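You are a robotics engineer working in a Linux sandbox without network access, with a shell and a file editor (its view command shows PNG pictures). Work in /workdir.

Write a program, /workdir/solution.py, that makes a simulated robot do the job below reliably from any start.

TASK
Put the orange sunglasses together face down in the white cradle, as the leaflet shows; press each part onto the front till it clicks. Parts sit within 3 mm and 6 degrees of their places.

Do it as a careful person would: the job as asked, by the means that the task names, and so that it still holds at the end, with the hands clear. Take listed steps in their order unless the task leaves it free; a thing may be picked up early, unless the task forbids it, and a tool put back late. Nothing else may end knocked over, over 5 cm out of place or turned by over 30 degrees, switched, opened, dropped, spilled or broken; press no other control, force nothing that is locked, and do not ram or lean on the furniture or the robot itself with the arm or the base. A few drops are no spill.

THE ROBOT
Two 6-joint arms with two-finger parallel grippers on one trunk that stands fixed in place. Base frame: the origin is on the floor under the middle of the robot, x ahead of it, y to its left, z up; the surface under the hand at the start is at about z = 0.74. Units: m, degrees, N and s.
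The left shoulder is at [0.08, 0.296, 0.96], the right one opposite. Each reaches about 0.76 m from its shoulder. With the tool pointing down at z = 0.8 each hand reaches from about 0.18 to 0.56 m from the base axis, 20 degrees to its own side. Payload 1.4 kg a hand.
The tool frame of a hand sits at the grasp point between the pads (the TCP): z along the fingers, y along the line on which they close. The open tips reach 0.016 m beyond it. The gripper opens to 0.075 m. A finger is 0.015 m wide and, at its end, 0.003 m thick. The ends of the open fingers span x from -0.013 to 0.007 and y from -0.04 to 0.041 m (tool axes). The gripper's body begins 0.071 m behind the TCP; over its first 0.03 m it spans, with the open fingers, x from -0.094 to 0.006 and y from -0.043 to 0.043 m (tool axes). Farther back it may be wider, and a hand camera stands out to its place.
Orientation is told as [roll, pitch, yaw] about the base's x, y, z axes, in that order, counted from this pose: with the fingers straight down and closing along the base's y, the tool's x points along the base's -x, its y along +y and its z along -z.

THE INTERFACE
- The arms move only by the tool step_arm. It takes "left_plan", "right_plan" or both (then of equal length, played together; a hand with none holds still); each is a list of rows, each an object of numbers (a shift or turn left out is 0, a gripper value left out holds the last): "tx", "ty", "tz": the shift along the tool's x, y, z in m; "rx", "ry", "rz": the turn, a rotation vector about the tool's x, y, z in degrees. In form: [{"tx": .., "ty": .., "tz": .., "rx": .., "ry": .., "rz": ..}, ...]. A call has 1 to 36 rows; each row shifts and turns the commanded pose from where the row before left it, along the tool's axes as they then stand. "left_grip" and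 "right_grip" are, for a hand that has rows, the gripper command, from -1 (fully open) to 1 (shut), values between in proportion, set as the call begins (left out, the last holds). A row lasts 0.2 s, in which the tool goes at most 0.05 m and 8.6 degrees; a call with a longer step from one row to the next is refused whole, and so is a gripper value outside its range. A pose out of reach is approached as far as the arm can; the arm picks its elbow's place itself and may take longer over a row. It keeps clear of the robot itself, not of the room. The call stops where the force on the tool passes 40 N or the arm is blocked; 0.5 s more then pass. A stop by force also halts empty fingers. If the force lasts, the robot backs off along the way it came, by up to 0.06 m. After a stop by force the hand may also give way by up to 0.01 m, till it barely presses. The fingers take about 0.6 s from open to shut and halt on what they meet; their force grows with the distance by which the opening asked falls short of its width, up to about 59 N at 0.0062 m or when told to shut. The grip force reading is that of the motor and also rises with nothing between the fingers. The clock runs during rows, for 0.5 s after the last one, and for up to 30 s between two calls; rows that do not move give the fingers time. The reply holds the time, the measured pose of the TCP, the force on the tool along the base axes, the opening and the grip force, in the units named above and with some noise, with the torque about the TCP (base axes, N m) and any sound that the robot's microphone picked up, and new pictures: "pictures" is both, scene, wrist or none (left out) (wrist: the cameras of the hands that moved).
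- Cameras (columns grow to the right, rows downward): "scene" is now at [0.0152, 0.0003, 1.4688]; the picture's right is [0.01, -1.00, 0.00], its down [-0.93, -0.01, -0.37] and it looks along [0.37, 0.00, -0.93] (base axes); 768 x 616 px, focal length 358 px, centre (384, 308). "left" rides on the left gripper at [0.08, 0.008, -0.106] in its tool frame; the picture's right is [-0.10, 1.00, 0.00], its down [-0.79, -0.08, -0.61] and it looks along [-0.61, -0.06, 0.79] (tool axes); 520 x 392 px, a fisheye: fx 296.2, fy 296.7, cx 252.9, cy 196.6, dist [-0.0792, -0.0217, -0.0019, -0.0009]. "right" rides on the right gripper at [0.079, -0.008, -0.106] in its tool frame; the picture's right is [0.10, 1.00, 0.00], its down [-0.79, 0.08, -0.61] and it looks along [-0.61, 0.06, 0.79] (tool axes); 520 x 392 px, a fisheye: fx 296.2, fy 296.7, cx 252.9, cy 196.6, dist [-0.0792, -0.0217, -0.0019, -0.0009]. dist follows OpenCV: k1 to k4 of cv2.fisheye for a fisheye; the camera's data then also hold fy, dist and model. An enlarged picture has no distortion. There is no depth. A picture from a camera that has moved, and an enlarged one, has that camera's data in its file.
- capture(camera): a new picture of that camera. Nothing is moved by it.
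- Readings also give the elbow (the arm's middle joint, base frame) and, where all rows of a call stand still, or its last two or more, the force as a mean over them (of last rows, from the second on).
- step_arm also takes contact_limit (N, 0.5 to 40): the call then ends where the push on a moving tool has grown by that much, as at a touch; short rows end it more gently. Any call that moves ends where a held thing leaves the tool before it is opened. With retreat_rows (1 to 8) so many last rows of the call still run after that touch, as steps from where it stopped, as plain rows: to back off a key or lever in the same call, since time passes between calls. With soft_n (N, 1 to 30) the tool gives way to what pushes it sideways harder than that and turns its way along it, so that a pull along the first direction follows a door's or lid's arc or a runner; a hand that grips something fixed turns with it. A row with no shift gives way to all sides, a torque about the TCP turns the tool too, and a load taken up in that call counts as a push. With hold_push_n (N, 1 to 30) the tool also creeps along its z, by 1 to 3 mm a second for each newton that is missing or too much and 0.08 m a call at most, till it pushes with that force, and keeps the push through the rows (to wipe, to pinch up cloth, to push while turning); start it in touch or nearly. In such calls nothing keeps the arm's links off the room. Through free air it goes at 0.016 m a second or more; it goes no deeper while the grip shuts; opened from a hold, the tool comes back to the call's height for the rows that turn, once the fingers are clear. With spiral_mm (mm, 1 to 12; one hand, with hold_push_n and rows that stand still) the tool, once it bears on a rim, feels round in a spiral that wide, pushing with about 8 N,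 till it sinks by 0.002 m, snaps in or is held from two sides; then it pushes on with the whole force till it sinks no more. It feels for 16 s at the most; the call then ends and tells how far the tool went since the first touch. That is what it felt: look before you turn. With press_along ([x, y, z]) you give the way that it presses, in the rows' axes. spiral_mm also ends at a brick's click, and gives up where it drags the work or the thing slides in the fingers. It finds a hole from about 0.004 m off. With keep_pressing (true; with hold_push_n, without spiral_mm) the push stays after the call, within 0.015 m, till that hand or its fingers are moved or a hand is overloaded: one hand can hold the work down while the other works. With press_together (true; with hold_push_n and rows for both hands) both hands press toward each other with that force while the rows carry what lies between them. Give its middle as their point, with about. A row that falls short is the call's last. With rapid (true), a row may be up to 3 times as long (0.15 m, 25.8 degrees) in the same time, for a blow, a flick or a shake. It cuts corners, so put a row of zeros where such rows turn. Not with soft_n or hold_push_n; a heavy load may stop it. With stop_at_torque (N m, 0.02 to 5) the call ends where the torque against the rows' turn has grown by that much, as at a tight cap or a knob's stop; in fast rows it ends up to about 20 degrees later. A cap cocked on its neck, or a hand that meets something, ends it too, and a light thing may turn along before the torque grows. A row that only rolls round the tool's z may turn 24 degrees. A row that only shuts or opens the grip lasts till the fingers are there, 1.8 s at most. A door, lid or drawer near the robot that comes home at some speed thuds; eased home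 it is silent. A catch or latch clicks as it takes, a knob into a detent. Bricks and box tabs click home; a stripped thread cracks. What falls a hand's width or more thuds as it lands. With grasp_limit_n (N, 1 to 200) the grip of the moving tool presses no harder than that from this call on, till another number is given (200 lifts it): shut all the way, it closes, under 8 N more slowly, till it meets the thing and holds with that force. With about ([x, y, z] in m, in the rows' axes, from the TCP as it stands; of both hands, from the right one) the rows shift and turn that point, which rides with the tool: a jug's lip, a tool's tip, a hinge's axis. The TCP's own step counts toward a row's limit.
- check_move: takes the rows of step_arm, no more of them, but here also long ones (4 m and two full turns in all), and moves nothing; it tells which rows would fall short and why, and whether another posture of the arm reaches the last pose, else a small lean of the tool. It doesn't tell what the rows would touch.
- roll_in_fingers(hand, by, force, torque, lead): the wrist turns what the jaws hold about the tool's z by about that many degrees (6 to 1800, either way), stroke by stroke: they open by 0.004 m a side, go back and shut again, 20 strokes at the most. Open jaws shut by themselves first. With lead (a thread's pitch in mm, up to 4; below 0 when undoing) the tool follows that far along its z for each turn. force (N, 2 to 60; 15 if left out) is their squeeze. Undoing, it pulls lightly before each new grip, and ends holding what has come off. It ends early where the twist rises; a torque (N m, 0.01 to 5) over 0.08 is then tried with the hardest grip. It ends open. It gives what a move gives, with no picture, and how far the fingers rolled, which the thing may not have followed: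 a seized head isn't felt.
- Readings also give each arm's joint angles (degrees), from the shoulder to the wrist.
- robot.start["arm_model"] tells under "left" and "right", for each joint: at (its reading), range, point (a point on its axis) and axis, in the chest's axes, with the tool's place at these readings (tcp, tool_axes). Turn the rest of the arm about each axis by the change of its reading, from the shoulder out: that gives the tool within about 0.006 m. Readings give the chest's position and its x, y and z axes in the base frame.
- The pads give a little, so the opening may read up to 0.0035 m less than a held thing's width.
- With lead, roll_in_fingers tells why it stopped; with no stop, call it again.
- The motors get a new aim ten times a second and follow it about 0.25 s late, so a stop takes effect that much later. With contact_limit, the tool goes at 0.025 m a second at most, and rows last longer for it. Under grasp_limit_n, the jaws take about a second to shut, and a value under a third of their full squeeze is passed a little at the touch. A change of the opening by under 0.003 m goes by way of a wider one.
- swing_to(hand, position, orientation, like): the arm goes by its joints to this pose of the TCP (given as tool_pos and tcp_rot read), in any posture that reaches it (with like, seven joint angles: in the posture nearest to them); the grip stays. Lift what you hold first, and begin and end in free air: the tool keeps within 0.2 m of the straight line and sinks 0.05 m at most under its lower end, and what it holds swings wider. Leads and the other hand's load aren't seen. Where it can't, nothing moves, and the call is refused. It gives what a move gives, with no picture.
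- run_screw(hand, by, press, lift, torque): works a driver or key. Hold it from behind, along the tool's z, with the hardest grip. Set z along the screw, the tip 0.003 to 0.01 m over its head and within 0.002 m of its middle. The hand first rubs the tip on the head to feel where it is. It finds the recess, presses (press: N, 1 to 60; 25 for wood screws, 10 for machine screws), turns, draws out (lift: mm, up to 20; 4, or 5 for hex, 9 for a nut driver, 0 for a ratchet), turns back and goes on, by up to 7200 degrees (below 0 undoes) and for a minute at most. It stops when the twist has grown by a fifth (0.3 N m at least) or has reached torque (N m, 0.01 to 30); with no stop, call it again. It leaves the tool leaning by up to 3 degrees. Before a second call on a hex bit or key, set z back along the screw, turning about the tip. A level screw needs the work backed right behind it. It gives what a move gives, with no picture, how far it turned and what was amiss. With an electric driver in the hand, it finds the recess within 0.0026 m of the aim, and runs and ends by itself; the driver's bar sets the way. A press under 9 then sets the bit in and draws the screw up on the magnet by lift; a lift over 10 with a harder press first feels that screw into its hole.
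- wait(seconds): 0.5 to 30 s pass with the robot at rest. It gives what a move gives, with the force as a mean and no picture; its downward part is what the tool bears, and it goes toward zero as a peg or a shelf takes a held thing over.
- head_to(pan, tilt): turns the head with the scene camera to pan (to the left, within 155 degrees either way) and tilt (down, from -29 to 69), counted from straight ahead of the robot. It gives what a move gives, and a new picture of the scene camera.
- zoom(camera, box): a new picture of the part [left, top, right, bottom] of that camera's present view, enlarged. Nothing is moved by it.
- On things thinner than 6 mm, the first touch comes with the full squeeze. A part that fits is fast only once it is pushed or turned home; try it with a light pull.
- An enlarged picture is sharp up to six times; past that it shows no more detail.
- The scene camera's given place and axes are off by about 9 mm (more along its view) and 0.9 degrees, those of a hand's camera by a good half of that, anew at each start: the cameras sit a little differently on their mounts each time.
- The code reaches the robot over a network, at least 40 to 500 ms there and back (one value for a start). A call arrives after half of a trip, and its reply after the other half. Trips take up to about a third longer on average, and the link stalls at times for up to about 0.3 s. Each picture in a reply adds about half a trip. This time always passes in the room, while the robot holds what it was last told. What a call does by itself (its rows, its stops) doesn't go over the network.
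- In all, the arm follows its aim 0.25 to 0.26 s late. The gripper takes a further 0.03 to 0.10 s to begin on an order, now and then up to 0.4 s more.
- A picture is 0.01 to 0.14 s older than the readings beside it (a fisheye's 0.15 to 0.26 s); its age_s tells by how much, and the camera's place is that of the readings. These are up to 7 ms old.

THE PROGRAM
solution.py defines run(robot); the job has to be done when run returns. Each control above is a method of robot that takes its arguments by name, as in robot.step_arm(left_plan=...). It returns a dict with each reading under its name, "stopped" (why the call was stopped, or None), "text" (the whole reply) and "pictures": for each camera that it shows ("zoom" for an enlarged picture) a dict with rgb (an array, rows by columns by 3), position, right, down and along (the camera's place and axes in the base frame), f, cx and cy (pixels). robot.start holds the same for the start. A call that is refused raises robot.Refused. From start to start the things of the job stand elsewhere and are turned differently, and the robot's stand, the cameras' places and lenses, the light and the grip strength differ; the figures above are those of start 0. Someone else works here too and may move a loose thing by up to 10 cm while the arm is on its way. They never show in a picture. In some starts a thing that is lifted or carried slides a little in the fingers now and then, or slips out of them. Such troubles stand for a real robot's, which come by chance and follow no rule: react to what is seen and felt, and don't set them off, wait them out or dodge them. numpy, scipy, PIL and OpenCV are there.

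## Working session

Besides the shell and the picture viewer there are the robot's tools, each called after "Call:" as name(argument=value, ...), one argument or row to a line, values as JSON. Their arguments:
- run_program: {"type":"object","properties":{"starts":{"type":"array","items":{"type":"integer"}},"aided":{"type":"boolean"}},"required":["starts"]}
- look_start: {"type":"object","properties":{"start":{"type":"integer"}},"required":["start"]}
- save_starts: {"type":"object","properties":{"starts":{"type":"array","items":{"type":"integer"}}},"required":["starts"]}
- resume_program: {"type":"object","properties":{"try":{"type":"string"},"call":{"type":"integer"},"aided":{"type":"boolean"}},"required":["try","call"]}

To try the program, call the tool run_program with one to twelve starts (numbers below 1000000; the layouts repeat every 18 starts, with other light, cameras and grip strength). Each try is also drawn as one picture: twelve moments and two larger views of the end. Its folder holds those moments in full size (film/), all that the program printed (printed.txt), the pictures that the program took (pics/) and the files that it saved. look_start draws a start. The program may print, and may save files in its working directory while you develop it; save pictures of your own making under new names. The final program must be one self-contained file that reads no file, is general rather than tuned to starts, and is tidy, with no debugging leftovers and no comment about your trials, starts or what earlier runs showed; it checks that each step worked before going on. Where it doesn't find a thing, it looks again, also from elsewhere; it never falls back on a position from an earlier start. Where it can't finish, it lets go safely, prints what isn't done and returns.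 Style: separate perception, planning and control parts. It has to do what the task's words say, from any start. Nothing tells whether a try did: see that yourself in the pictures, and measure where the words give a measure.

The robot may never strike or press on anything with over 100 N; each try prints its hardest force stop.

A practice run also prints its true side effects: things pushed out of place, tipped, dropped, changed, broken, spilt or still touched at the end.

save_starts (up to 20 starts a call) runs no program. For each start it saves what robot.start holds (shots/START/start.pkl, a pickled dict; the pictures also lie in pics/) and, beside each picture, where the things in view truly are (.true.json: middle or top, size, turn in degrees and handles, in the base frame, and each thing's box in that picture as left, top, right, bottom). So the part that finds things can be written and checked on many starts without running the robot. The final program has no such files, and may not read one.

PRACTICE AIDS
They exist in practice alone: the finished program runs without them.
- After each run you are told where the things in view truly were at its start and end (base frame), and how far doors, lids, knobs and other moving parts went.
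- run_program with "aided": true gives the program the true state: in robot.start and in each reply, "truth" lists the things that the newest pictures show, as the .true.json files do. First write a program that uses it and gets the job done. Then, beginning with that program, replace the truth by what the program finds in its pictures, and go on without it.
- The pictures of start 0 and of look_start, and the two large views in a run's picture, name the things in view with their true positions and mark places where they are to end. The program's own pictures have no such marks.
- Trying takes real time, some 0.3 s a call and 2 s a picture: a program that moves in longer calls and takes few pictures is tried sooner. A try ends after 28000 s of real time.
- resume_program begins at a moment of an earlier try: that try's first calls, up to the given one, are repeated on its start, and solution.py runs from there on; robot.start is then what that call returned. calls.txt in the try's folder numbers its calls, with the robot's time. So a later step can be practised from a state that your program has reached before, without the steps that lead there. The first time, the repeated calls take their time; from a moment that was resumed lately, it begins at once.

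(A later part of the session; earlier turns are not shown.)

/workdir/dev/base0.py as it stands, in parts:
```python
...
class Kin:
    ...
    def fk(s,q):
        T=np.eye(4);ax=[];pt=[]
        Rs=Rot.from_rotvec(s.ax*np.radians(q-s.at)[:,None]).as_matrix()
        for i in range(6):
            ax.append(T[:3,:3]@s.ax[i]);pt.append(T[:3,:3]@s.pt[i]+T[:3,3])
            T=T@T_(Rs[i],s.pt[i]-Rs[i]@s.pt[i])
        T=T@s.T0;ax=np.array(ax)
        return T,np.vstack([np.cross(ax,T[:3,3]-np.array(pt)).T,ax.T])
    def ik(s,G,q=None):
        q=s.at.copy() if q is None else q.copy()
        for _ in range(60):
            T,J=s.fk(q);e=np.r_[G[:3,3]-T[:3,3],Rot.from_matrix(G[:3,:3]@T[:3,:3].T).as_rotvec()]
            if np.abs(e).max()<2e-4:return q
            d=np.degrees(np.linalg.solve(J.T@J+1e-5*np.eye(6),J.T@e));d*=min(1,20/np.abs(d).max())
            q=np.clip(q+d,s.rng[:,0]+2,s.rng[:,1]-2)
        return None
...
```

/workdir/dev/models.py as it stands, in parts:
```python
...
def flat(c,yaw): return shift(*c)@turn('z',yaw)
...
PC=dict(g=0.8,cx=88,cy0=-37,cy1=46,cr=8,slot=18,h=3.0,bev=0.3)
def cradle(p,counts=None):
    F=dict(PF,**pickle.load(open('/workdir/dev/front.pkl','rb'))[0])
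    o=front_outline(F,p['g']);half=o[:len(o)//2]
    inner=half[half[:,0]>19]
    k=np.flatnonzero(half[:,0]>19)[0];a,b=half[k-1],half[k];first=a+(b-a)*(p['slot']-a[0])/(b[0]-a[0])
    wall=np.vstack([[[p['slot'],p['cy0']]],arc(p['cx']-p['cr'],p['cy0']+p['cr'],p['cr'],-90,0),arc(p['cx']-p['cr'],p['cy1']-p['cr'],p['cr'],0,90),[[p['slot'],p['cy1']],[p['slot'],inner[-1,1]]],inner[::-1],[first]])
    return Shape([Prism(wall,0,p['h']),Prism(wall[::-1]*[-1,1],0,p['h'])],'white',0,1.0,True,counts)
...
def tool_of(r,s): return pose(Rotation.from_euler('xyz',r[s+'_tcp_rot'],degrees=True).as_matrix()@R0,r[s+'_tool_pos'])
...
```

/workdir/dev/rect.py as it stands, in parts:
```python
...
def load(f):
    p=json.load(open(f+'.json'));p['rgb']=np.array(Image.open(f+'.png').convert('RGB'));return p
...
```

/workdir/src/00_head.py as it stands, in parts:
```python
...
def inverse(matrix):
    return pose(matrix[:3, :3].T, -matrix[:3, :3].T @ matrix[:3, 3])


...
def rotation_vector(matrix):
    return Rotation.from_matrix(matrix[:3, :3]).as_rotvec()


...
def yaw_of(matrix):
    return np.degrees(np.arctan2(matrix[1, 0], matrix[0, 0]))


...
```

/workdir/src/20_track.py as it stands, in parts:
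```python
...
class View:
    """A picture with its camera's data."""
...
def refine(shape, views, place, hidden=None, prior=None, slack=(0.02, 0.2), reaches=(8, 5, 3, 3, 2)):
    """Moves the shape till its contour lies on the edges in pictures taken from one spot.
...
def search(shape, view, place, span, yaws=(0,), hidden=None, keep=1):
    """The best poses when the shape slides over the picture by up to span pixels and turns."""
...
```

```bash
cd /workdir; cat > dev/an4.py <<'E'
exec(open('/workdir/dev/models.py').read())
import base0,re
st=pickle.load(open('shots/0/start.pkl','rb'));K=base0.Kin(st,'left')
np.set_printoptions(suppress=True,linewidth=200,formatter={'float':lambda x:f'{x:6.2f}'})
L=pickle.load(open('runs/008_start0/log.pkl','rb'));q0=None
for p in L[2:29]:
    cmd=p['extra']['cmd'];r=p['extra']['r'];q=np.array(r['left_joint angles'])[[0,1,3,4,5,6]]
    N=inverse(View(st['pictures']['left']).camera)@tool_of(st,'left')
    M=View(p).camera@N;T,J=K.fk(q);qc=K.ik(cmd,q)
    qc=qc+np.degrees(np.linalg.solve(J,np.r_[(cmd-K.fk(qc)[0])[:3,3],rotation_vector(cmd@inverse(K.fk(qc)[0]))]))
    e=np.degrees(np.linalg.solve(J,np.r_[(M-cmd)[:3,3],rotation_vector(M@inverse(cmd))]))
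    if q0 is None:q0=qc
    tau=J.T@np.r_[r['left_mean force'] if 'left_mean force' in r else r['left_ft_force'],r['left_ft_torque']]
    print(f"{p['name']:8s}",'cmd',qc-q0,'err',e,'tau',tau[:4])
E
python3 dev/an4.py
```

```text
fast1    cmd [  0.00   0.00   0.00   0.00   0.00   0.00] err [  0.11   0.37  -1.25   1.17   0.11  -0.17] tau [  0.15  -0.10   0.52   0.74]
still    cmd [  0.00   0.00  -0.00   0.00   0.00   0.00] err [  0.11   0.38  -1.24   1.15   0.11  -0.17] tau [  0.07   0.50   1.34   1.37]
still10  cmd [  0.00   0.00  -0.00   0.00   0.00   0.00] err [  0.12   0.40  -1.27   1.15   0.11  -0.16] tau [  0.01   0.23   1.00   1.12]
x2       cmd [ -0.11   0.67  -1.30   0.63   0.00  -0.11] err [  0.07   0.25  -0.92   0.66   0.10  -0.06] tau [  0.29   1.05   2.00   1.86]
x2       cmd [ -0.22   1.36  -2.65   1.29   0.00  -0.22] err [  0.10   0.04  -0.50   0.11   0.13   0.04] tau [  0.35   0.95   1.94   1.85]
x2       cmd [ -0.33   2.08  -4.06   1.98   0.00  -0.33] err [  0.13   0.27  -0.88   0.25   0.12   0.14] tau [  0.30   0.99   1.99   1.93]
x-2      cmd [ -0.22   1.36  -2.65   1.29   0.00  -0.22] err [  0.06   0.61  -0.90   0.61   0.12   0.05] tau [  0.01  -0.72  -1.44  -1.38]
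x-2      cmd [ -0.11   0.67  -1.30   0.63  -0.00  -0.11] err [  0.03   1.00  -1.30   1.12   0.10  -0.03] tau [ -0.09  -0.86  -2.00  -1.99]
x-2      cmd [  0.00   0.00  -0.00   0.00  -0.00   0.00] err [  0.02   0.90  -1.17   1.09   0.10  -0.16] tau [ -0.10  -1.15  -2.23  -2.03]
y2       cmd [ -0.20  -0.37   0.72  -0.35  -0.00  -0.20] err [  0.03   0.88  -1.05   1.05   0.12   0.01] tau [ -0.31  -0.92  -2.10  -2.00]
y2       cmd [ -0.40  -0.73   1.41  -0.68   0.00  -0.40] err [  0.09   0.74  -0.81   0.93   0.12   0.20] tau [  0.09  -0.15  -1.09  -1.26]
y2       cmd [ -0.59  -1.08   2.09  -1.01   0.00  -0.59] err [  0.09   0.76  -0.98   0.98   0.10   0.38] tau [ -0.05  -0.70  -1.86  -1.83]
y-2      cmd [ -0.40  -0.73   1.41  -0.68   0.00  -0.40] err [  0.01   0.48  -0.50   0.69   0.13   0.19] tau [ -0.04   0.81   0.57   0.17]
y-2      cmd [ -0.20  -0.37   0.72  -0.35   0.00  -0.20] err [ -0.00   0.30  -0.60   0.43   0.10   0.03] tau [ -0.01   1.03   1.62   1.34]
y-2      cmd [  0.00  -0.00   0.00  -0.00   0.00   0.00] err [ -0.04  -0.05  -0.31   0.03   0.12  -0.18] tau [ -0.03   0.81   1.66   1.56]
z2       cmd [  0.00  -0.10  -0.26   0.36   0.00   0.00] err [ -0.02   0.05  -0.13  -0.27   0.12  -0.17] tau [ -0.04   0.99   1.63   1.38]
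z2       cmd [  0.00  -0.20  -0.53   0.73   0.00   0.00] err [  0.01   0.19  -0.39  -0.12   0.09  -0.17] tau [ -0.03   0.92   1.42   1.15]
z2       cmd [  0.00  -0.29  -0.81   1.10   0.00   0.00] err [ -0.05   0.26  -0.19  -0.26   0.10  -0.18] tau [ -0.04   0.77   0.69   0.35]
z-2      cmd [  0.00  -0.20  -0.53   0.73   0.00   0.00] err [ -0.01   0.16  -0.43   0.09   0.10  -0.17] tau [ -0.20  -0.61  -1.03  -0.89]
z-2      cmd [  0.00  -0.10  -0.26   0.36   0.00   0.00] err [  0.01   0.02  -0.16   0.30   0.08  -0.16] tau [  0.09  -0.58  -0.85  -0.66]
z-2      cmd [  0.00  -0.00   0.00  -0.00   0.00   0.00] err [  0.02   0.01  -0.50   0.63   0.08  -0.15] tau [ -0.20  -0.08   0.26   0.38]
updown   cmd [  0.00  -0.00   0.00  -0.00   0.00   0.00] err [  0.01  -0.05  -0.37   0.58   0.10  -0.16] tau [ -0.11  -0.61  -0.66  -0.41]
updown   cmd [  0.00  -0.00   0.00  -0.00   0.00   0.00] err [ -0.02   0.00  -0.73   0.72   0.11  -0.14] tau [ -0.14  -0.79  -0.43   0.01]
updown   cmd [  0.00  -0.00   0.00  -0.00   0.00   0.00] err [  0.03  -0.04  -0.59   0.71   0.11  -0.14] tau [ -0.09  -0.66  -0.56  -0.24]
updown x1 cmd [ -0.06   0.33  -0.64   0.31   0.00  -0.06] err [  0.05  -0.22  -0.36   0.53   0.10  -0.09] tau [  0.00  -0.72  -0.20   0.26]
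updown x1 cmd [ -0.11   0.67  -1.30   0.63   0.00  -0.11] err [  0.01  -0.20  -0.45   0.66   0.11  -0.06] tau [  0.14  -0.61  -0.23   0.15]
updown x1 cmd [ -0.17   1.01  -1.97   0.96   0.00  -0.17] err [ -0.00  -0.31  -0.35   0.60   0.11   0.00] tau [ -0.10  -0.77  -0.29   0.17]
```

```bash
cd /workdir; cat > dev/an5.py <<'E'
exec(open('/workdir/dev/models.py').read())
S=cradle(dict(PC,g=1.09,cx=87.9,cy0=-39.8,cy1=46.0,cr=7.9,slot=18.1))
out={}
for s in range(18):
    st=pickle.load(open(f'shots/{s}/start.pkl','rb'));v=View(st['pictures']['scene']);Ci=inverse(v.camera)
    th={t['name']:t for c in('scene','left','right') for t in json.load(open(f'shots/{s}/pics/000_{c}.true.json'))['things']}
    best=None
    for pl in search(S,v,Ci@flat([.45,.05,.76],-90),29,(-20,-10,0,10,20),keep=2)+search(S,v,Ci@flat([.45,.05,.76],-90),80,(-20,-10,0,10,20),keep=2):
        W=v.camera@pl;o=v.camera[:3,3];p=o+(W[:3,3]-o)*(0.76-o[2])/(W[2,3]-o[2])
        f=refine(S,[v],Ci@flat(p,yaw_of(W)),slack=(.03,.03,.002,.01,.01,.2),reaches=(5,4,3,3,2,2))
        if best is None or f.support>best.support:best=f
    W=v.camera@best.place;out[s]=W
    print(s,round(best.support,2),np.round(W[:3,3],3),round(yaw_of(W)),'rL %.2f rR %.2f'%(np.hypot(W[0,3]-.06,W[1,3]-.3),np.hypot(W[0,3]-.06,W[1,3]+.3)),[th[k]['centre'][:2]+[th[k]['yaw']] for k in th if k=='leaflet'])
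pickle.dump(out,open('dev/cradles.pkl','wb'))
E
python3 dev/an5.py
```

```text
0 0.94 [0.457 0.052 0.761] -90 rL 0.47 rR 0.53 []
1 0.96 [ 0.336 -0.039  0.76 ] -89 rL 0.44 rR 0.38 [[0.671, -0.031, -85.0]]
2 0.81 [ 0.45  -0.008  0.767] -91 rL 0.50 rR 0.49 [[0.731, 0.064, -84.0]]
3 0.89 [0.458 0.097 0.757] -90 rL 0.45 rR 0.56 []
4 0.96 [0.402 0.105 0.758] -90 rL 0.39 rR 0.53 [[0.71, 0.139, -81.0]]
5 0.95 [0.404 0.06  0.765] -89 rL 0.42 rR 0.50 []
6 0.94 [0.408 0.134 0.759] -90 rL 0.39 rR 0.56 [[0.691, 0.061, -108.0]]
7 0.95 [0.5   0.054 0.755] -90 rL 0.50 rR 0.56 []
8 0.94 [0.364 0.059 0.764] -90 rL 0.39 rR 0.47 [[0.661, 0.079, -85.0]]
9 0.85 [0.354 0.052 0.769] -89 rL 0.39 rR 0.46 [[0.598, 0.052, -89.0]]
10 0.93 [0.501 0.004 0.761] -90 rL 0.53 rR 0.54 []
11 0.95 [0.43  0.087 0.758] -90 rL 0.43 rR 0.54 []
12 0.95 [0.359 0.047 0.75 ] -90 rL 0.39 rR 0.46 [[0.659, 0.125, -95.0]]
13 0.94 [0.473 0.004 0.768] -90 rL 0.51 rR 0.51 []
14 0.96 [0.405 0.149 0.761] -90 rL 0.38 rR 0.57 []
15 0.93 [0.404 0.052 0.765] -90 rL 0.42 rR 0.49 []
16 0.8 [0.402 0.085 0.761] -90 rL 0.40 rR 0.52 [[0.706, 0.015, -107.0]]
17 0.95 [0.358 0.095 0.769] -90 rL 0.36 rR 0.49 [[0.651, 0.031, -101.0]]
```

```bash
cd /workdir && ls && ls src dev runs && cat src/00_head.py src/10_shapes.py
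```

```text
dev
pics
runs
shots
solution.py
src
start0
tile.py
dev:
an1.py
an2.py
an3.py
an4.py
an5.py
bar.pkl
base0.py
cradle.pkl
cradles.pkl
fit2.py
fit3.py
fit_front.py
front.pkl
lens.pkl
models.py
pad.pkl
rect.py
sheet.py

runs:
002_start1
003_start0
004_start0
005_start0
006_start0
007_start0
008_start0
009_start0
009_start1
009_start10
009_start11
009_start2
009_start3
009_start4
009_start5
009_start6
009_start7
009_start8
009_start9
010_start0

src:
00_head.py
10_shapes.py
20_track.py
"""Assembles the orange sunglasses in the white cradle, in the order of the leaflet."""

import cv2
import numpy as np
from scipy.spatial.transform import Rotation

MM = 0.001
UP = np.array([0.0, 0.0, 1.0])


# ======================================================================================
# Geometry: poses are 4 x 4 matrices, lengths metres, angles degrees
# ======================================================================================

def pose(rotation=None, position=(0, 0, 0)):
    matrix = np.eye(4)
    if rotation is not None:
        matrix[:3, :3] = rotation
    matrix[:3, 3] = position
    return matrix


def shift(x=0.0, y=0.0, z=0.0):
    return pose(None, (x, y, z))


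def turn(axis, degrees):
    return pose(Rotation.from_euler(axis, degrees, degrees=True).as_matrix())


def inverse(matrix):
    return pose(matrix[:3, :3].T, -matrix[:3, :3].T @ matrix[:3, 3])


def apply(matrix, points):
    return np.asarray(points) @ matrix[:3, :3].T + matrix[:3, 3]


def rotation_vector(matrix):
    return Rotation.from_matrix(matrix[:3, :3]).as_rotvec()


def angle_of(matrix):
    return np.degrees(np.linalg.norm(rotation_vector(matrix)))


def yaw_of(matrix):
    return np.degrees(np.arctan2(matrix[1, 0], matrix[0, 0]))


def tilt_of(matrix):
    return np.degrees(np.arccos(np.clip(matrix[2, 2], -1, 1)))


def to_twist(matrix):
    """The six numbers of a small motion: shift (m) and rotation vector (radians)."""
    return np.r_[matrix[:3, 3], rotation_vector(matrix)]


def from_twist(twist):
    return pose(Rotation.from_rotvec(twist[3:]).as_matrix(), twist[:3])


def unit(vectors):
    return vectors / np.maximum(np.linalg.norm(vectors, axis=-1, keepdims=True), 1e-12)


def wrap(degrees, period=360.0):
    return (degrees + period / 2) % period - period / 2


# ======================================================================================
# Perception: shapes of the things (outlines in millimetres, counter-clockwise)
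# ======================================================================================

def oval(half_x, half_y, power, x=0.0, y=0.0, count=40):
    """A superellipse."""
    angle = np.arange(count) * 2 * np.pi / count
    cos, sin = np.cos(angle), np.sin(angle)
    return np.c_[x + half_x * np.sign(cos) * np.abs(cos) ** (2 / power),
                 y + half_y * np.sign(sin) * np.abs(sin) ** (2 / power)]


def grown(outline, by):
    """A smooth outline moved outward by a distance."""
    along = unit(np.roll(outline, -1, 0) - np.roll(outline, 1, 0))
    return outline + by * along[:, ::-1] * [1, -1]


def arc(x, y, radius, start, end, count=5):
    angle = np.radians(np.linspace(start, end, count))
    return np.c_[x + radius * np.cos(angle), y + radius * np.sin(angle)]


def box(half_x, half_y, radius=0.0, x=0.0, y=0.0):
    corners = [arc(x + sx * (half_x - radius), y + sy * (half_y - radius), radius,
                   90 * i, 90 * i + 90, 5 if radius else 1)
               for i, (sx, sy) in enumerate([(1, 1), (-1, 1), (-1, -1), (1, -1)])]
    return np.vstack(corners)


def mirrored(half):
    """A whole outline from its right half, given from the bottom to the top."""
    return np.vstack([half, half[::-1] * [-1, 1]])


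class Prism:
    """An outline, with or without holes, drawn out from one height to another."""

    def __init__(self, outline, low, high, holes=(), top=None, place=np.eye(4)):
        def ring(flat, height):
            return apply(place, np.c_[flat, np.full(len(flat), height)] * MM)

        self.axis = place[:3, 2]
        self.rings = [(ring(outline, low), ring(outline if top is None else top, high))]
        self.rings += [(ring(hole[::-1], low), ring(hole[::-1], high)) for hole in holes]

    def edges(self):
        """Yields the starts and ends of edges and the normals of the two faces at each."""
        for low, high in self.rings:
            next_low, next_high = np.roll(low, -1, 0), np.roll(high, -1, 0)
            wall = unit(np.cross(next_low - low, high - low))
            lid = np.tile(self.axis, (len(low), 1))
            yield high, next_high, wall, lid
            yield low, next_low, wall, -lid
            yield low, high, wall, np.roll(wall, 1, 0)


class Shape:
    """A solid made of prisms, with points strewn along its edges.

    Its contour is the silhouette or, with lids_only, the rim of its top faces.
    """

    def __init__(self, prisms, tone, bevel=0.0, spacing=1.0, lids_only=False, counts=None):
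        self.prisms, self.tone, self.lids_only = prisms, tone, lids_only
        self.bevel = bevel * MM
        groups = [edge for prism in prisms
                  for i, edge in enumerate(prism.edges()) if i % 3 == 0 or not lids_only]
        start, end, first, second = (np.vstack(column) for column in zip(*groups))
        length = np.linalg.norm(end - start, axis=1)
        self.counts = np.maximum(1, np.round(length / (spacing * MM))).astype(int) if counts is None else counts
        index = np.repeat(np.arange(len(start)), self.counts)
        part = np.concatenate([(np.arange(n) + 0.5) / n for n in self.counts])[:, None]
        self.first, self.second = first[index], second[index]
        self.tangents = unit(end - start)[index]
        inward = (self.first + self.second) / (1.001 + np.sum(self.first * self.second, 1))[:, None]
        self.points = start[index] * (1 - part) + end[index] * part - self.bevel * inward
        self.middle = (self.points.min(0) + self.points.max(0)) / 2

    def draw(self, view, place, mask=None):
        """Fills the shape's silhouette into a mask; place is its pose in the camera's frame."""
        mask = np.zeros(view.size[::-1], np.uint8) if mask is None else mask
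        for prism in self.prisms:
            rings = [[np.round(np.clip(view.project(apply(place, ring)), -9e3, 9e3) * 8).astype(np.int32)
                      for ring in pair] for pair in prism.rings]
            for level in (1,) if self.lids_only else (0, 1):
                cv2.fillPoly(mask, [pair[level] for pair in rings], 1, shift=3)
            if not self.lids_only:
                for low, high in rings:
                    for wall in np.stack([low, np.roll(low, -1, 0), np.roll(high, -1, 0), high], 1):
                        cv2.fillConvexPoly(mask, wall, 1, shift=3)
        return mask

    def contour_points(self, place, chosen):
        """The chosen edge points in the camera's frame, with the contour's outward normals."""
        points = apply(place, self.points[chosen])
        outward = (self.first if self.lids_only else self.first + self.second)[chosen] @ place[:3, :3].T
        normals = unit(np.cross(self.tangents[chosen] @ place[:3, :3].T, points))
        normals *= np.sign(np.sum(normals * outward, 1))[:, None]
        return points + self.bevel * normals, normals

    def contour(self, view, place, hidden=None):
        """Indices of the edge points that lie on the contour and in sight."""
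        if self.lids_only:
            chosen = np.arange(len(self.points))
        else:
            sight = self.points - inverse(place)[:3, 3]
            chosen = np.flatnonzero(np.sum(self.first * sight, 1) * np.sum(self.second * sight, 1) < 0)
        points, normals = self.contour_points(place, chosen)
        pixels, across = view.project_edges(points, normals)
        inside = view.contains(pixels, 4) & (points[:, 2] > 0.02)
        chosen, pixels, across = chosen[inside], pixels[inside], across[inside]
        reach = 2.2 + 0.5 * self.bevel * view.focal / points[inside, 2:]
        clear = view.lookup(self.draw(view, place), pixels + across * reach) == 0
        if hidden is not None:
            clear &= view.lookup(hidden, pixels) == 0
        return chosen[clear]
```

```bash
cd /workdir && cat src/20_track.py && cat dev/models.py
```

```text
# ======================================================================================
# Perception: pictures, and fitting a shape to them
# ======================================================================================

TONES = {  # each is high on a thing of that colour and low around it
    "orange": lambda r, g, b: (r - b) / (r + b + 20),
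    "green": lambda r, g, b: 1.5 * (g - r) / (g + r + 20),
    "black": lambda r, g, b: -0.5 * np.log(r + g + b + 25),
    "white": lambda r, g, b: 0.8 * np.log(g + 2 * b + 40),
}


class View:
    """A picture with its camera's data."""

    def __init__(self, picture):
        self.rgb = np.asarray(picture["rgb"], np.float32)
        self.size = self.rgb.shape[1::-1]
        axes = np.array([picture["right"], picture["down"], picture["along"]]).T
        self.camera = pose(Rotation.from_matrix(axes).as_matrix(), picture["position"])
        self.focal = picture["f"]
        self.scale = np.array([picture["f"], picture.get("fy", picture["f"])])
        self.centre = np.array([picture["cx"], picture["cy"]]) - 0.5
        self.fisheye = picture.get("dist") if picture.get("model") == "fisheye" else None
        self._tones = {}

    def tone(self, name):
        if name not in self._tones:
            smooth = cv2.GaussianBlur(self.rgb, (0, 0), 0.7)
            self._tones[name] = TONES[name](*cv2.split(smooth)).astype(np.float32)
        return self._tones[name]

    def project(self, points):
        """Pixels of points that are given in the camera's frame."""
        if self.fisheye is None:
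            return self.centre + self.scale * points[..., :2] / np.maximum(points[..., 2:], 0.005)
        radius = np.linalg.norm(points[..., :2], axis=-1, keepdims=True)
        angle = np.minimum(np.arctan2(radius, points[..., 2:]), 1.3)
        bent = angle * np.polyval(np.r_[self.fisheye[::-1], 1], angle ** 2)
        return self.centre + self.scale * points[..., :2] * bent / np.maximum(radius, 1e-9)

    def project_edges(self, points, normals):
        """Pixels of contour points, and the directions across the contour there."""
        pixels = self.project(points)
        along = unit(self.project(points + 1e-4 * np.cross(normals, unit(points))) - pixels)
        across = along[:, ::-1] * [1, -1]
        outward = self.project(points + 1e-4 * normals) - pixels
        return pixels, across * np.sign(np.sum(across * outward, 1))[:, None]

    def ray(self, pixel):
        """The direction, in the camera's frame, in which a pixel looks."""
        flat = (np.asarray(pixel, float) - self.centre) / self.scale
        if self.fisheye is None:
            return unit(np.r_[flat, 1.0])
        angles = np.linspace(0, 1.3, 131)
        bent = angles * np.polyval(np.r_[self.fisheye[::-1], 1], angles ** 2)
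        angle = np.interp(np.linalg.norm(flat), bent, angles)
        return np.r_[unit(flat) * np.sin(angle), np.cos(angle)]

    def contains(self, pixels, margin=0):
        return np.all((pixels >= margin) & (pixels <= np.array(self.size) - 1 - margin), axis=-1)

    def lookup(self, image, pixels):
        column, row = np.clip(np.round(pixels), 0, np.array(self.size) - 1).astype(int).T
        return image[row, column]


def profiles(image, pixels, across, reach):
    """The image along short lines that cross a contour from within."""
    steps = np.arange(-reach, reach + 1, dtype=np.float32)[None, :, None]
    total = 0
    for side in (-1.2, 0.0, 1.2):
        grid = ((pixels + side * across[:, ::-1] * [1, -1])[:, None] + steps * across[:, None]).astype(np.float32)
        total = total + cv2.remap(image, grid, None, cv2.INTER_LINEAR, borderMode=cv2.BORDER_REPLICATE)
    return total / 3


def find_edges(view, tone, pixels, across, reach):
    """How far outward of each contour point the picture's edge lies, and how strong it is."""
    line = profiles(view.tone(tone), pixels, across, reach + 2)
    drop = line[:, :-2] - line[:, 2:]
    steps = np.arange(-reach, reach + 1)
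    peaks = np.where((drop[:, 1:-1] >= drop[:, :-2]) & (drop[:, 1:-1] >= drop[:, 2:]), drop[:, 1:-1], 0)
    best = np.argmax(peaks * np.exp(-0.5 * (steps / reach) ** 2), 1)
    strength = np.maximum(peaks[np.arange(len(best)), best], 0)
    offset = steps[best].astype(float)
    colours = profiles(view.rgb, pixels + across * offset[:, None], across, 3)
    contrast = colours[:, :2].mean(1) - colours[:, -2:].mean(1)
    slope = np.maximum(np.einsum("nsc,nc->ns", colours[:, :-1] - colours[:, 1:], contrast), 0) ** 2
    offset += slope @ np.arange(-2.5, 3) / np.maximum(slope.sum(1), 1e-6)
    return offset, strength


class Fit:
    """A shape's pose in a camera's frame, with how well the pictures bear it out."""

    def __init__(self, place, support, count, information):
        self.place, self.support, self.count, self.information = place, support, count, information


def match_contour(shape, view, place, hidden, reach):
    """Edge offsets (pixels), their weights and their derivatives by a motion of the shape."""
    chosen = shape.contour(view, place, hidden)
    if len(chosen) == 0:
        return np.zeros(0), np.zeros(0), np.zeros((0, 6))
    points, normals = shape.contour_points(place, chosen)
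    pixels, across = view.project_edges(points, normals)
    offset, strength = find_edges(view, shape.tone, pixels, across, reach)
    gain = np.sum((view.project(points + 1e-4 * normals) - pixels) * across, 1) / 1e-4
    local = normals @ place[:3, :3]
    slopes = np.c_[local, np.cross(shape.points[chosen], local)] * gain[:, None]
    return offset, np.clip(strength / 0.12, 0, 1) * (strength > 0.025), slopes


def refine(shape, views, place, hidden=None, prior=None, slack=(0.02, 0.2), reaches=(8, 5, 3, 3, 2)):
    """Moves the shape till its contour lies on the edges in pictures taken from one spot.

    The pose is drawn toward prior within slack (metres and radians, or six values).
    """
    hidden = hidden or [None] * len(views)
    prior = place if prior is None else prior
    pull = np.diag((np.repeat(slack, 3) if len(slack) == 2 else np.array(slack)) ** -2.0)
    for reach in reaches:
        matches = [match_contour(shape, view, place, mask, reach) for view, mask in zip(views, hidden)]
        offset, trust, slopes = (np.concatenate(column) for column in zip(*matches))
        drift, step = to_twist(inverse(place) @ prior), np.zeros(6)
        for width in (reach, reach / 2, reach / 3, reach / 4):
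            weight = trust / (1 + ((offset - slopes @ step) / width) ** 2) ** 2 / max(1, reach / 2) ** 2
            information = slopes.T @ (slopes * weight[:, None])
            step = np.linalg.solve(information + pull, slopes.T @ (weight * offset) + pull @ drift)
        place = place @ from_twist(step)
    agreeing = (np.abs(offset - slopes @ step) < 1.2) & (trust > 0)
    return Fit(place, agreeing.sum() / max(len(offset), 1), int(agreeing.sum()), information)


def search(shape, view, place, span, yaws=(0,), hidden=None, keep=1):
    """The best poses when the shape slides over the picture by up to span pixels and turns."""
    shrink = max(1.0, span / 30)
    tone = view.tone(shape.tone)
    tone = cv2.resize(cv2.GaussianBlur(tone, (0, 0), 0.6 * shrink), None, fx=1 / shrink, fy=1 / shrink,
                      interpolation=cv2.INTER_AREA)
    slope = np.dstack(np.gradient(tone)[::-1])
    slope /= np.linalg.norm(slope, axis=2, keepdims=True) + 0.04
    cells = int(np.ceil(span / shrink))
    slope = np.pad(slope, ((cells + 1, cells + 1), (cells + 1, cells + 1), (0, 0)))
    found = []
    for yaw in yaws:
        turned = place @ shift(*shape.middle) @ turn("z", yaw) @ shift(*-shape.middle)
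        chosen = shape.contour(view, turned, hidden)
        chosen = chosen[::max(1, len(chosen) // 120)]
        if len(chosen) < 8:
            continue
        pixels, across = view.project_edges(*shape.contour_points(turned, chosen))
        corners = np.round((pixels + 0.5) / shrink + 0.5).astype(int)
        score = -sum(slope[row:row + 2 * cells + 1, column:column + 2 * cells + 1] @ normal
                     for (column, row), normal in zip(corners, across.astype(np.float32))) / len(chosen)
        moved = (np.array(np.unravel_index(np.argmax(score), score.shape))[::-1] - cells) * shrink
        middle = apply(turned, shape.middle)
        swing = np.cross(unit(middle), view.ray(view.project(middle) + moved))
        found.append((score.max(), from_twist(np.r_[0, 0, 0, swing]) @ turned))
    return [candidate for _, candidate in sorted(found, key=lambda item: -item[0])[:keep]]

import sys,pickle,json
for f in('00_head','10_shapes','20_track'): exec(open(f'/workdir/src/{f}.py').read())
from PIL import Image
def front_outline(p,grow=0):
    o=oval(p['ra']+grow,p['rb']+grow,p['rn'],p['lx'],0)
    rim=np.vstack([o[20:],o[:1]])
    return mirrored(np.vstack([[[p['lx']-p['ra']-grow+p['nx'],p['ny']-grow]],rim,[[p['lx']+p['ra']+grow-p['ex0'],p['ey0']-grow],[p['ex']+grow,p['ey0']-grow],[p['ex']+grow,p['ey1']+grow],[p['bx']+grow,p['ey1']+grow]],arc(p['bx']-p['br'],p['by']-p['br'],p['br']+grow,0,90)]))
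PF=dict(lx=34.5,ra=30.8,rb=25,rn=3.0,nx=0.05,ny=2,ex0=0.2,ey0=7,ey1=23,ex=73.5,bx=65,by=31,br=6,ha=24,hb=18.5,hn=3.0,z1=2.5,z2=5,sa=26.4,sb=20.9,kx=6,kz=14,px=22,py=26,pr=1.7,pz=10,bev=0.4)
def front(p,counts=None):
    o=front_outline(p)
    pr=[Prism(o,0,p['z1'],[oval(p['ha'],p['hb'],p['hn'],s*p['lx']) for s in(1,-1)]),Prism(o,p['z1'],p['z2'],[oval(p['sa'],p['sb'],p['hn'],s*p['lx']) for s in(1,-1)])]
    for s in(1,-1):
        pr.append(Prism(box(p['kx'],(p['ey1']-p['ey0'])/2,0,s*(p['ex']-p['kx']),(p['ey1']+p['ey0'])/2),p['z2'],p['kz']))
        pr.append(Prism(oval(p['pr'],p['pr'],2,s*p['px'],p['py'],12),p['z2'],p['pz']))
    return Shape(pr,'orange',p['bev'],1.0,counts=counts)
def overlay(view,shape,place,hidden=None,im=None,col=(0,255,255),up=1):
    if im is None: im=cv2.resize(view.rgb.astype(np.uint8),None,fx=up,fy=up,interpolation=cv2.INTER_CUBIC)
    ch=shape.contour(view,place,hidden);px,_=view.project_edges(*shape.contour_points(place,ch))
    for u in (px+.5)*up-.5: cv2.circle(im,tuple(np.round(u*8).astype(int)),5,col,-1,cv2.LINE_AA,3)
    return im
def bundle(make,p,free,groups,iters=8,reach=3,verbose=True,sig=2.0):
    """groups: list of [views, place, hidden]"""
    p=dict(p);p0=dict(p)
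    for it in range(iters):
        S=make(p);D=[make({**p,k:p[k]+0.02},S.counts) for k in free]
        n=len(free);H=np.eye(n)/sig**2;g=np.array([(p0[k]-p[k])/sig**2 for k in free]);res=[]
        for G in groups:
            G[1]=refine(S,G[0],G[1],G[2],reaches=(reach,reach),slack=(.1,1)).place
            A=[];B=[];r=[];w=[]
            for v,h in zip(G[0],G[2] or [None]*len(G[0])):
                ch=S.contour(v,G[1],h)
                if len(ch)==0:continue
                off,tr,sl=match_contour(S,v,G[1],h,reach)
                px,ac=v.project_edges(*S.contour_points(G[1],ch))
                B.append(np.stack([np.sum((v.project(d.contour_points(G[1],ch)[0])-px)*ac,1)/0.02 for d in D],1));A.append(sl);r.append(off);w.append(tr/(1+(off/(reach/2.5))**2)**2)
            A,B,r,w=map(np.concatenate,(A,B,r,w));res.append(r)
            AA=np.linalg.inv(A.T@(A*w[:,None])+np.eye(6));AB=A.T@(B*w[:,None])
            H+=B.T@(B*w[:,None])-AB.T@AA@AB;g+=B.T@(w*r)-AB.T@AA@(A.T@(w*r))
        d=np.linalg.solve(H,g)
        for k,x in zip(free,d):p[k]+=float(x)
    sd=np.sqrt(np.diag(np.linalg.inv(H)))
    if verbose: print('median |res|',[round(float(np.median(np.abs(r))),2) for r in res]);print(' '.join(f'{k}={p[k]:.2f}({s:.2f})' for k,s in zip(free,sd)))
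    return p
def groups_of(L,name):
    out=[]
    for p in L:
        if p['name']==name+'_fish':out.append([])
        elif p['name'] in(name,name+'_d'):out[-1].append(View(p))
    return out
def flat(c,yaw): return shift(*c)@turn('z',yaw)
sys.path.insert(0,'/workdir/dev');from sheet import sheet
def rect_view(view,place,cx,cy,z,w,s=20,grid=2):
    X,Y=np.meshgrid(cx+(np.arange(w*s)+.5)/s-w/2,cy+w/2-(np.arange(w*s)+.5)/s)
    px=view.project(apply(place,np.stack([X,Y,0*X+z],-1)*MM)).astype('f4')
    im=np.clip(cv2.remap(view.rgb,px,None,cv2.INTER_CUBIC)*1.3,0,255).astype(np.uint8);o=im.copy()
    for k in range(-w//2,w//2+1):
        if k%grid==0:
            a=int((k+w/2)*s);cv2.line(o,(a,0),(a,w*s),(0,255,255),1);cv2.line(o,(0,a),(w*s,a),(0,255,255),1)
            if k%(2*grid)==0: cv2.putText(im,str(cx+k),(a+2,w*s-4),0,.4,(255,255,255),1);cv2.putText(im,str(cy-k),(2,a-2),0,.4,(255,255,255),1)
    return cv2.addWeighted(im,.85,o,.15,0)
PC=dict(g=0.8,cx=88,cy0=-37,cy1=46,cr=8,slot=18,h=3.0,bev=0.3)
def cradle(p,counts=None):
    F=dict(PF,**pickle.load(open('/workdir/dev/front.pkl','rb'))[0])
    o=front_outline(F,p['g']);half=o[:len(o)//2]
    inner=half[half[:,0]>19]
    k=np.flatnonzero(half[:,0]>19)[0];a,b=half[k-1],half[k];first=a+(b-a)*(p['slot']-a[0])/(b[0]-a[0])
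    wall=np.vstack([[[p['slot'],p['cy0']]],arc(p['cx']-p['cr'],p['cy0']+p['cr'],p['cr'],-90,0),arc(p['cx']-p['cr'],p['cy1']-p['cr'],p['cr'],0,90),[[p['slot'],p['cy1']],[p['slot'],inner[-1,1]]],inner[::-1],[first]])
    return Shape([Prism(wall,0,p['h']),Prism(wall[::-1]*[-1,1],0,p['h'])],'white',0,1.0,True,counts)
PL=dict(a=26,b=20.5,n=3.0,h=4,bev=0.7)
def lens(p,counts=None): return Shape([Prism(oval(p['a'],p['b'],p['n']),0,p['h'])],'green',p['bev'],1.0,counts=counts)
PB=dict(a=42.5,b=4.5,r=4.4,h=12,bev=0.7)
def bar(p,counts=None): return Shape([Prism(box(p['a'],p['b'],p['r']),0,p['h'])],'black',p['bev'],1.0,counts=counts)
PP=dict(a=6.2,y0=-7.5,y1=7.5,r=1.5,h=13,lz=7,fx=8.5,fy=-18.5,lr=1.9,sx=4.3,sy=-5,bev=0.5)
def pad_top(p):
    A=np.array([p['sx'],p['sy']]);B=np.array([p['fx'],p['fy']]);d=unit(B-A);n=np.array([-d[1],d[0]]);ang=np.degrees(np.arctan2(d[1],d[0]))
    i=A-n*p['lr'];i=i+d*(p['y0']-i[1])/d[1];o=A+n*p['lr'];o=o+d*(p['a']-o[0])/d[0]
    return mirrored(np.vstack([[i],arc(*B,p['lr'],ang-90,ang+90,7),[o],arc(p['a']-p['r'],p['y1']-p['r'],p['r'],0,90)]))
def pad(p,counts=None,lid=False):
    pr=[Prism(pad_top(p),p['lz'],p['h'])]
    if not lid: pr.append(Prism(box(p['a'],(p['y1']-p['y0'])/2,p['r'],0,(p['y1']+p['y0'])/2),0,p['lz']))
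    return Shape(pr,'white',0 if lid else p['bev'],0.6,lid,counts)
R0=np.diag([-1.,1,-1])
def tool_of(r,s): return pose(Rotation.from_euler('xyz',r[s+'_tcp_rot'],degrees=True).as_matrix()@R0,r[s+'_tool_pos'])
PG=dict(xn=7,xf0=-4.5,sl=0.9,t0=2.8,z1=-2,t1=6,t2=17,i1=0.1,i2=0.8,xn2=7,i0=0,bev=0.8)
def fingers(p,opening,counts=None):
    pr=[]
    for s in(1,-1):
        def ring(z,t,i,xn):
            xf=p['xf0']-p['sl']*(16-z);a=opening*500+i;b=opening*500+t
            o=np.array([[xf,a],[xn,a],[xn,b],[xf,b]]);return o if s>0 else o[::-1]*[1,-1]
        lv=[(-30,p['t2'],p['i2'],p['xn2']),(p['z1'],p['t1'],p['i1'],p['xn']),(16,p['t0'],p['i0'],p['xn'])]
        for a,b in zip(lv,lv[1:]): pr.append(Prism(ring(*a),a[0],b[0],top=ring(*b)))
    return Shape(pr,'black',p['bev'],0.7,counts=counts)
```

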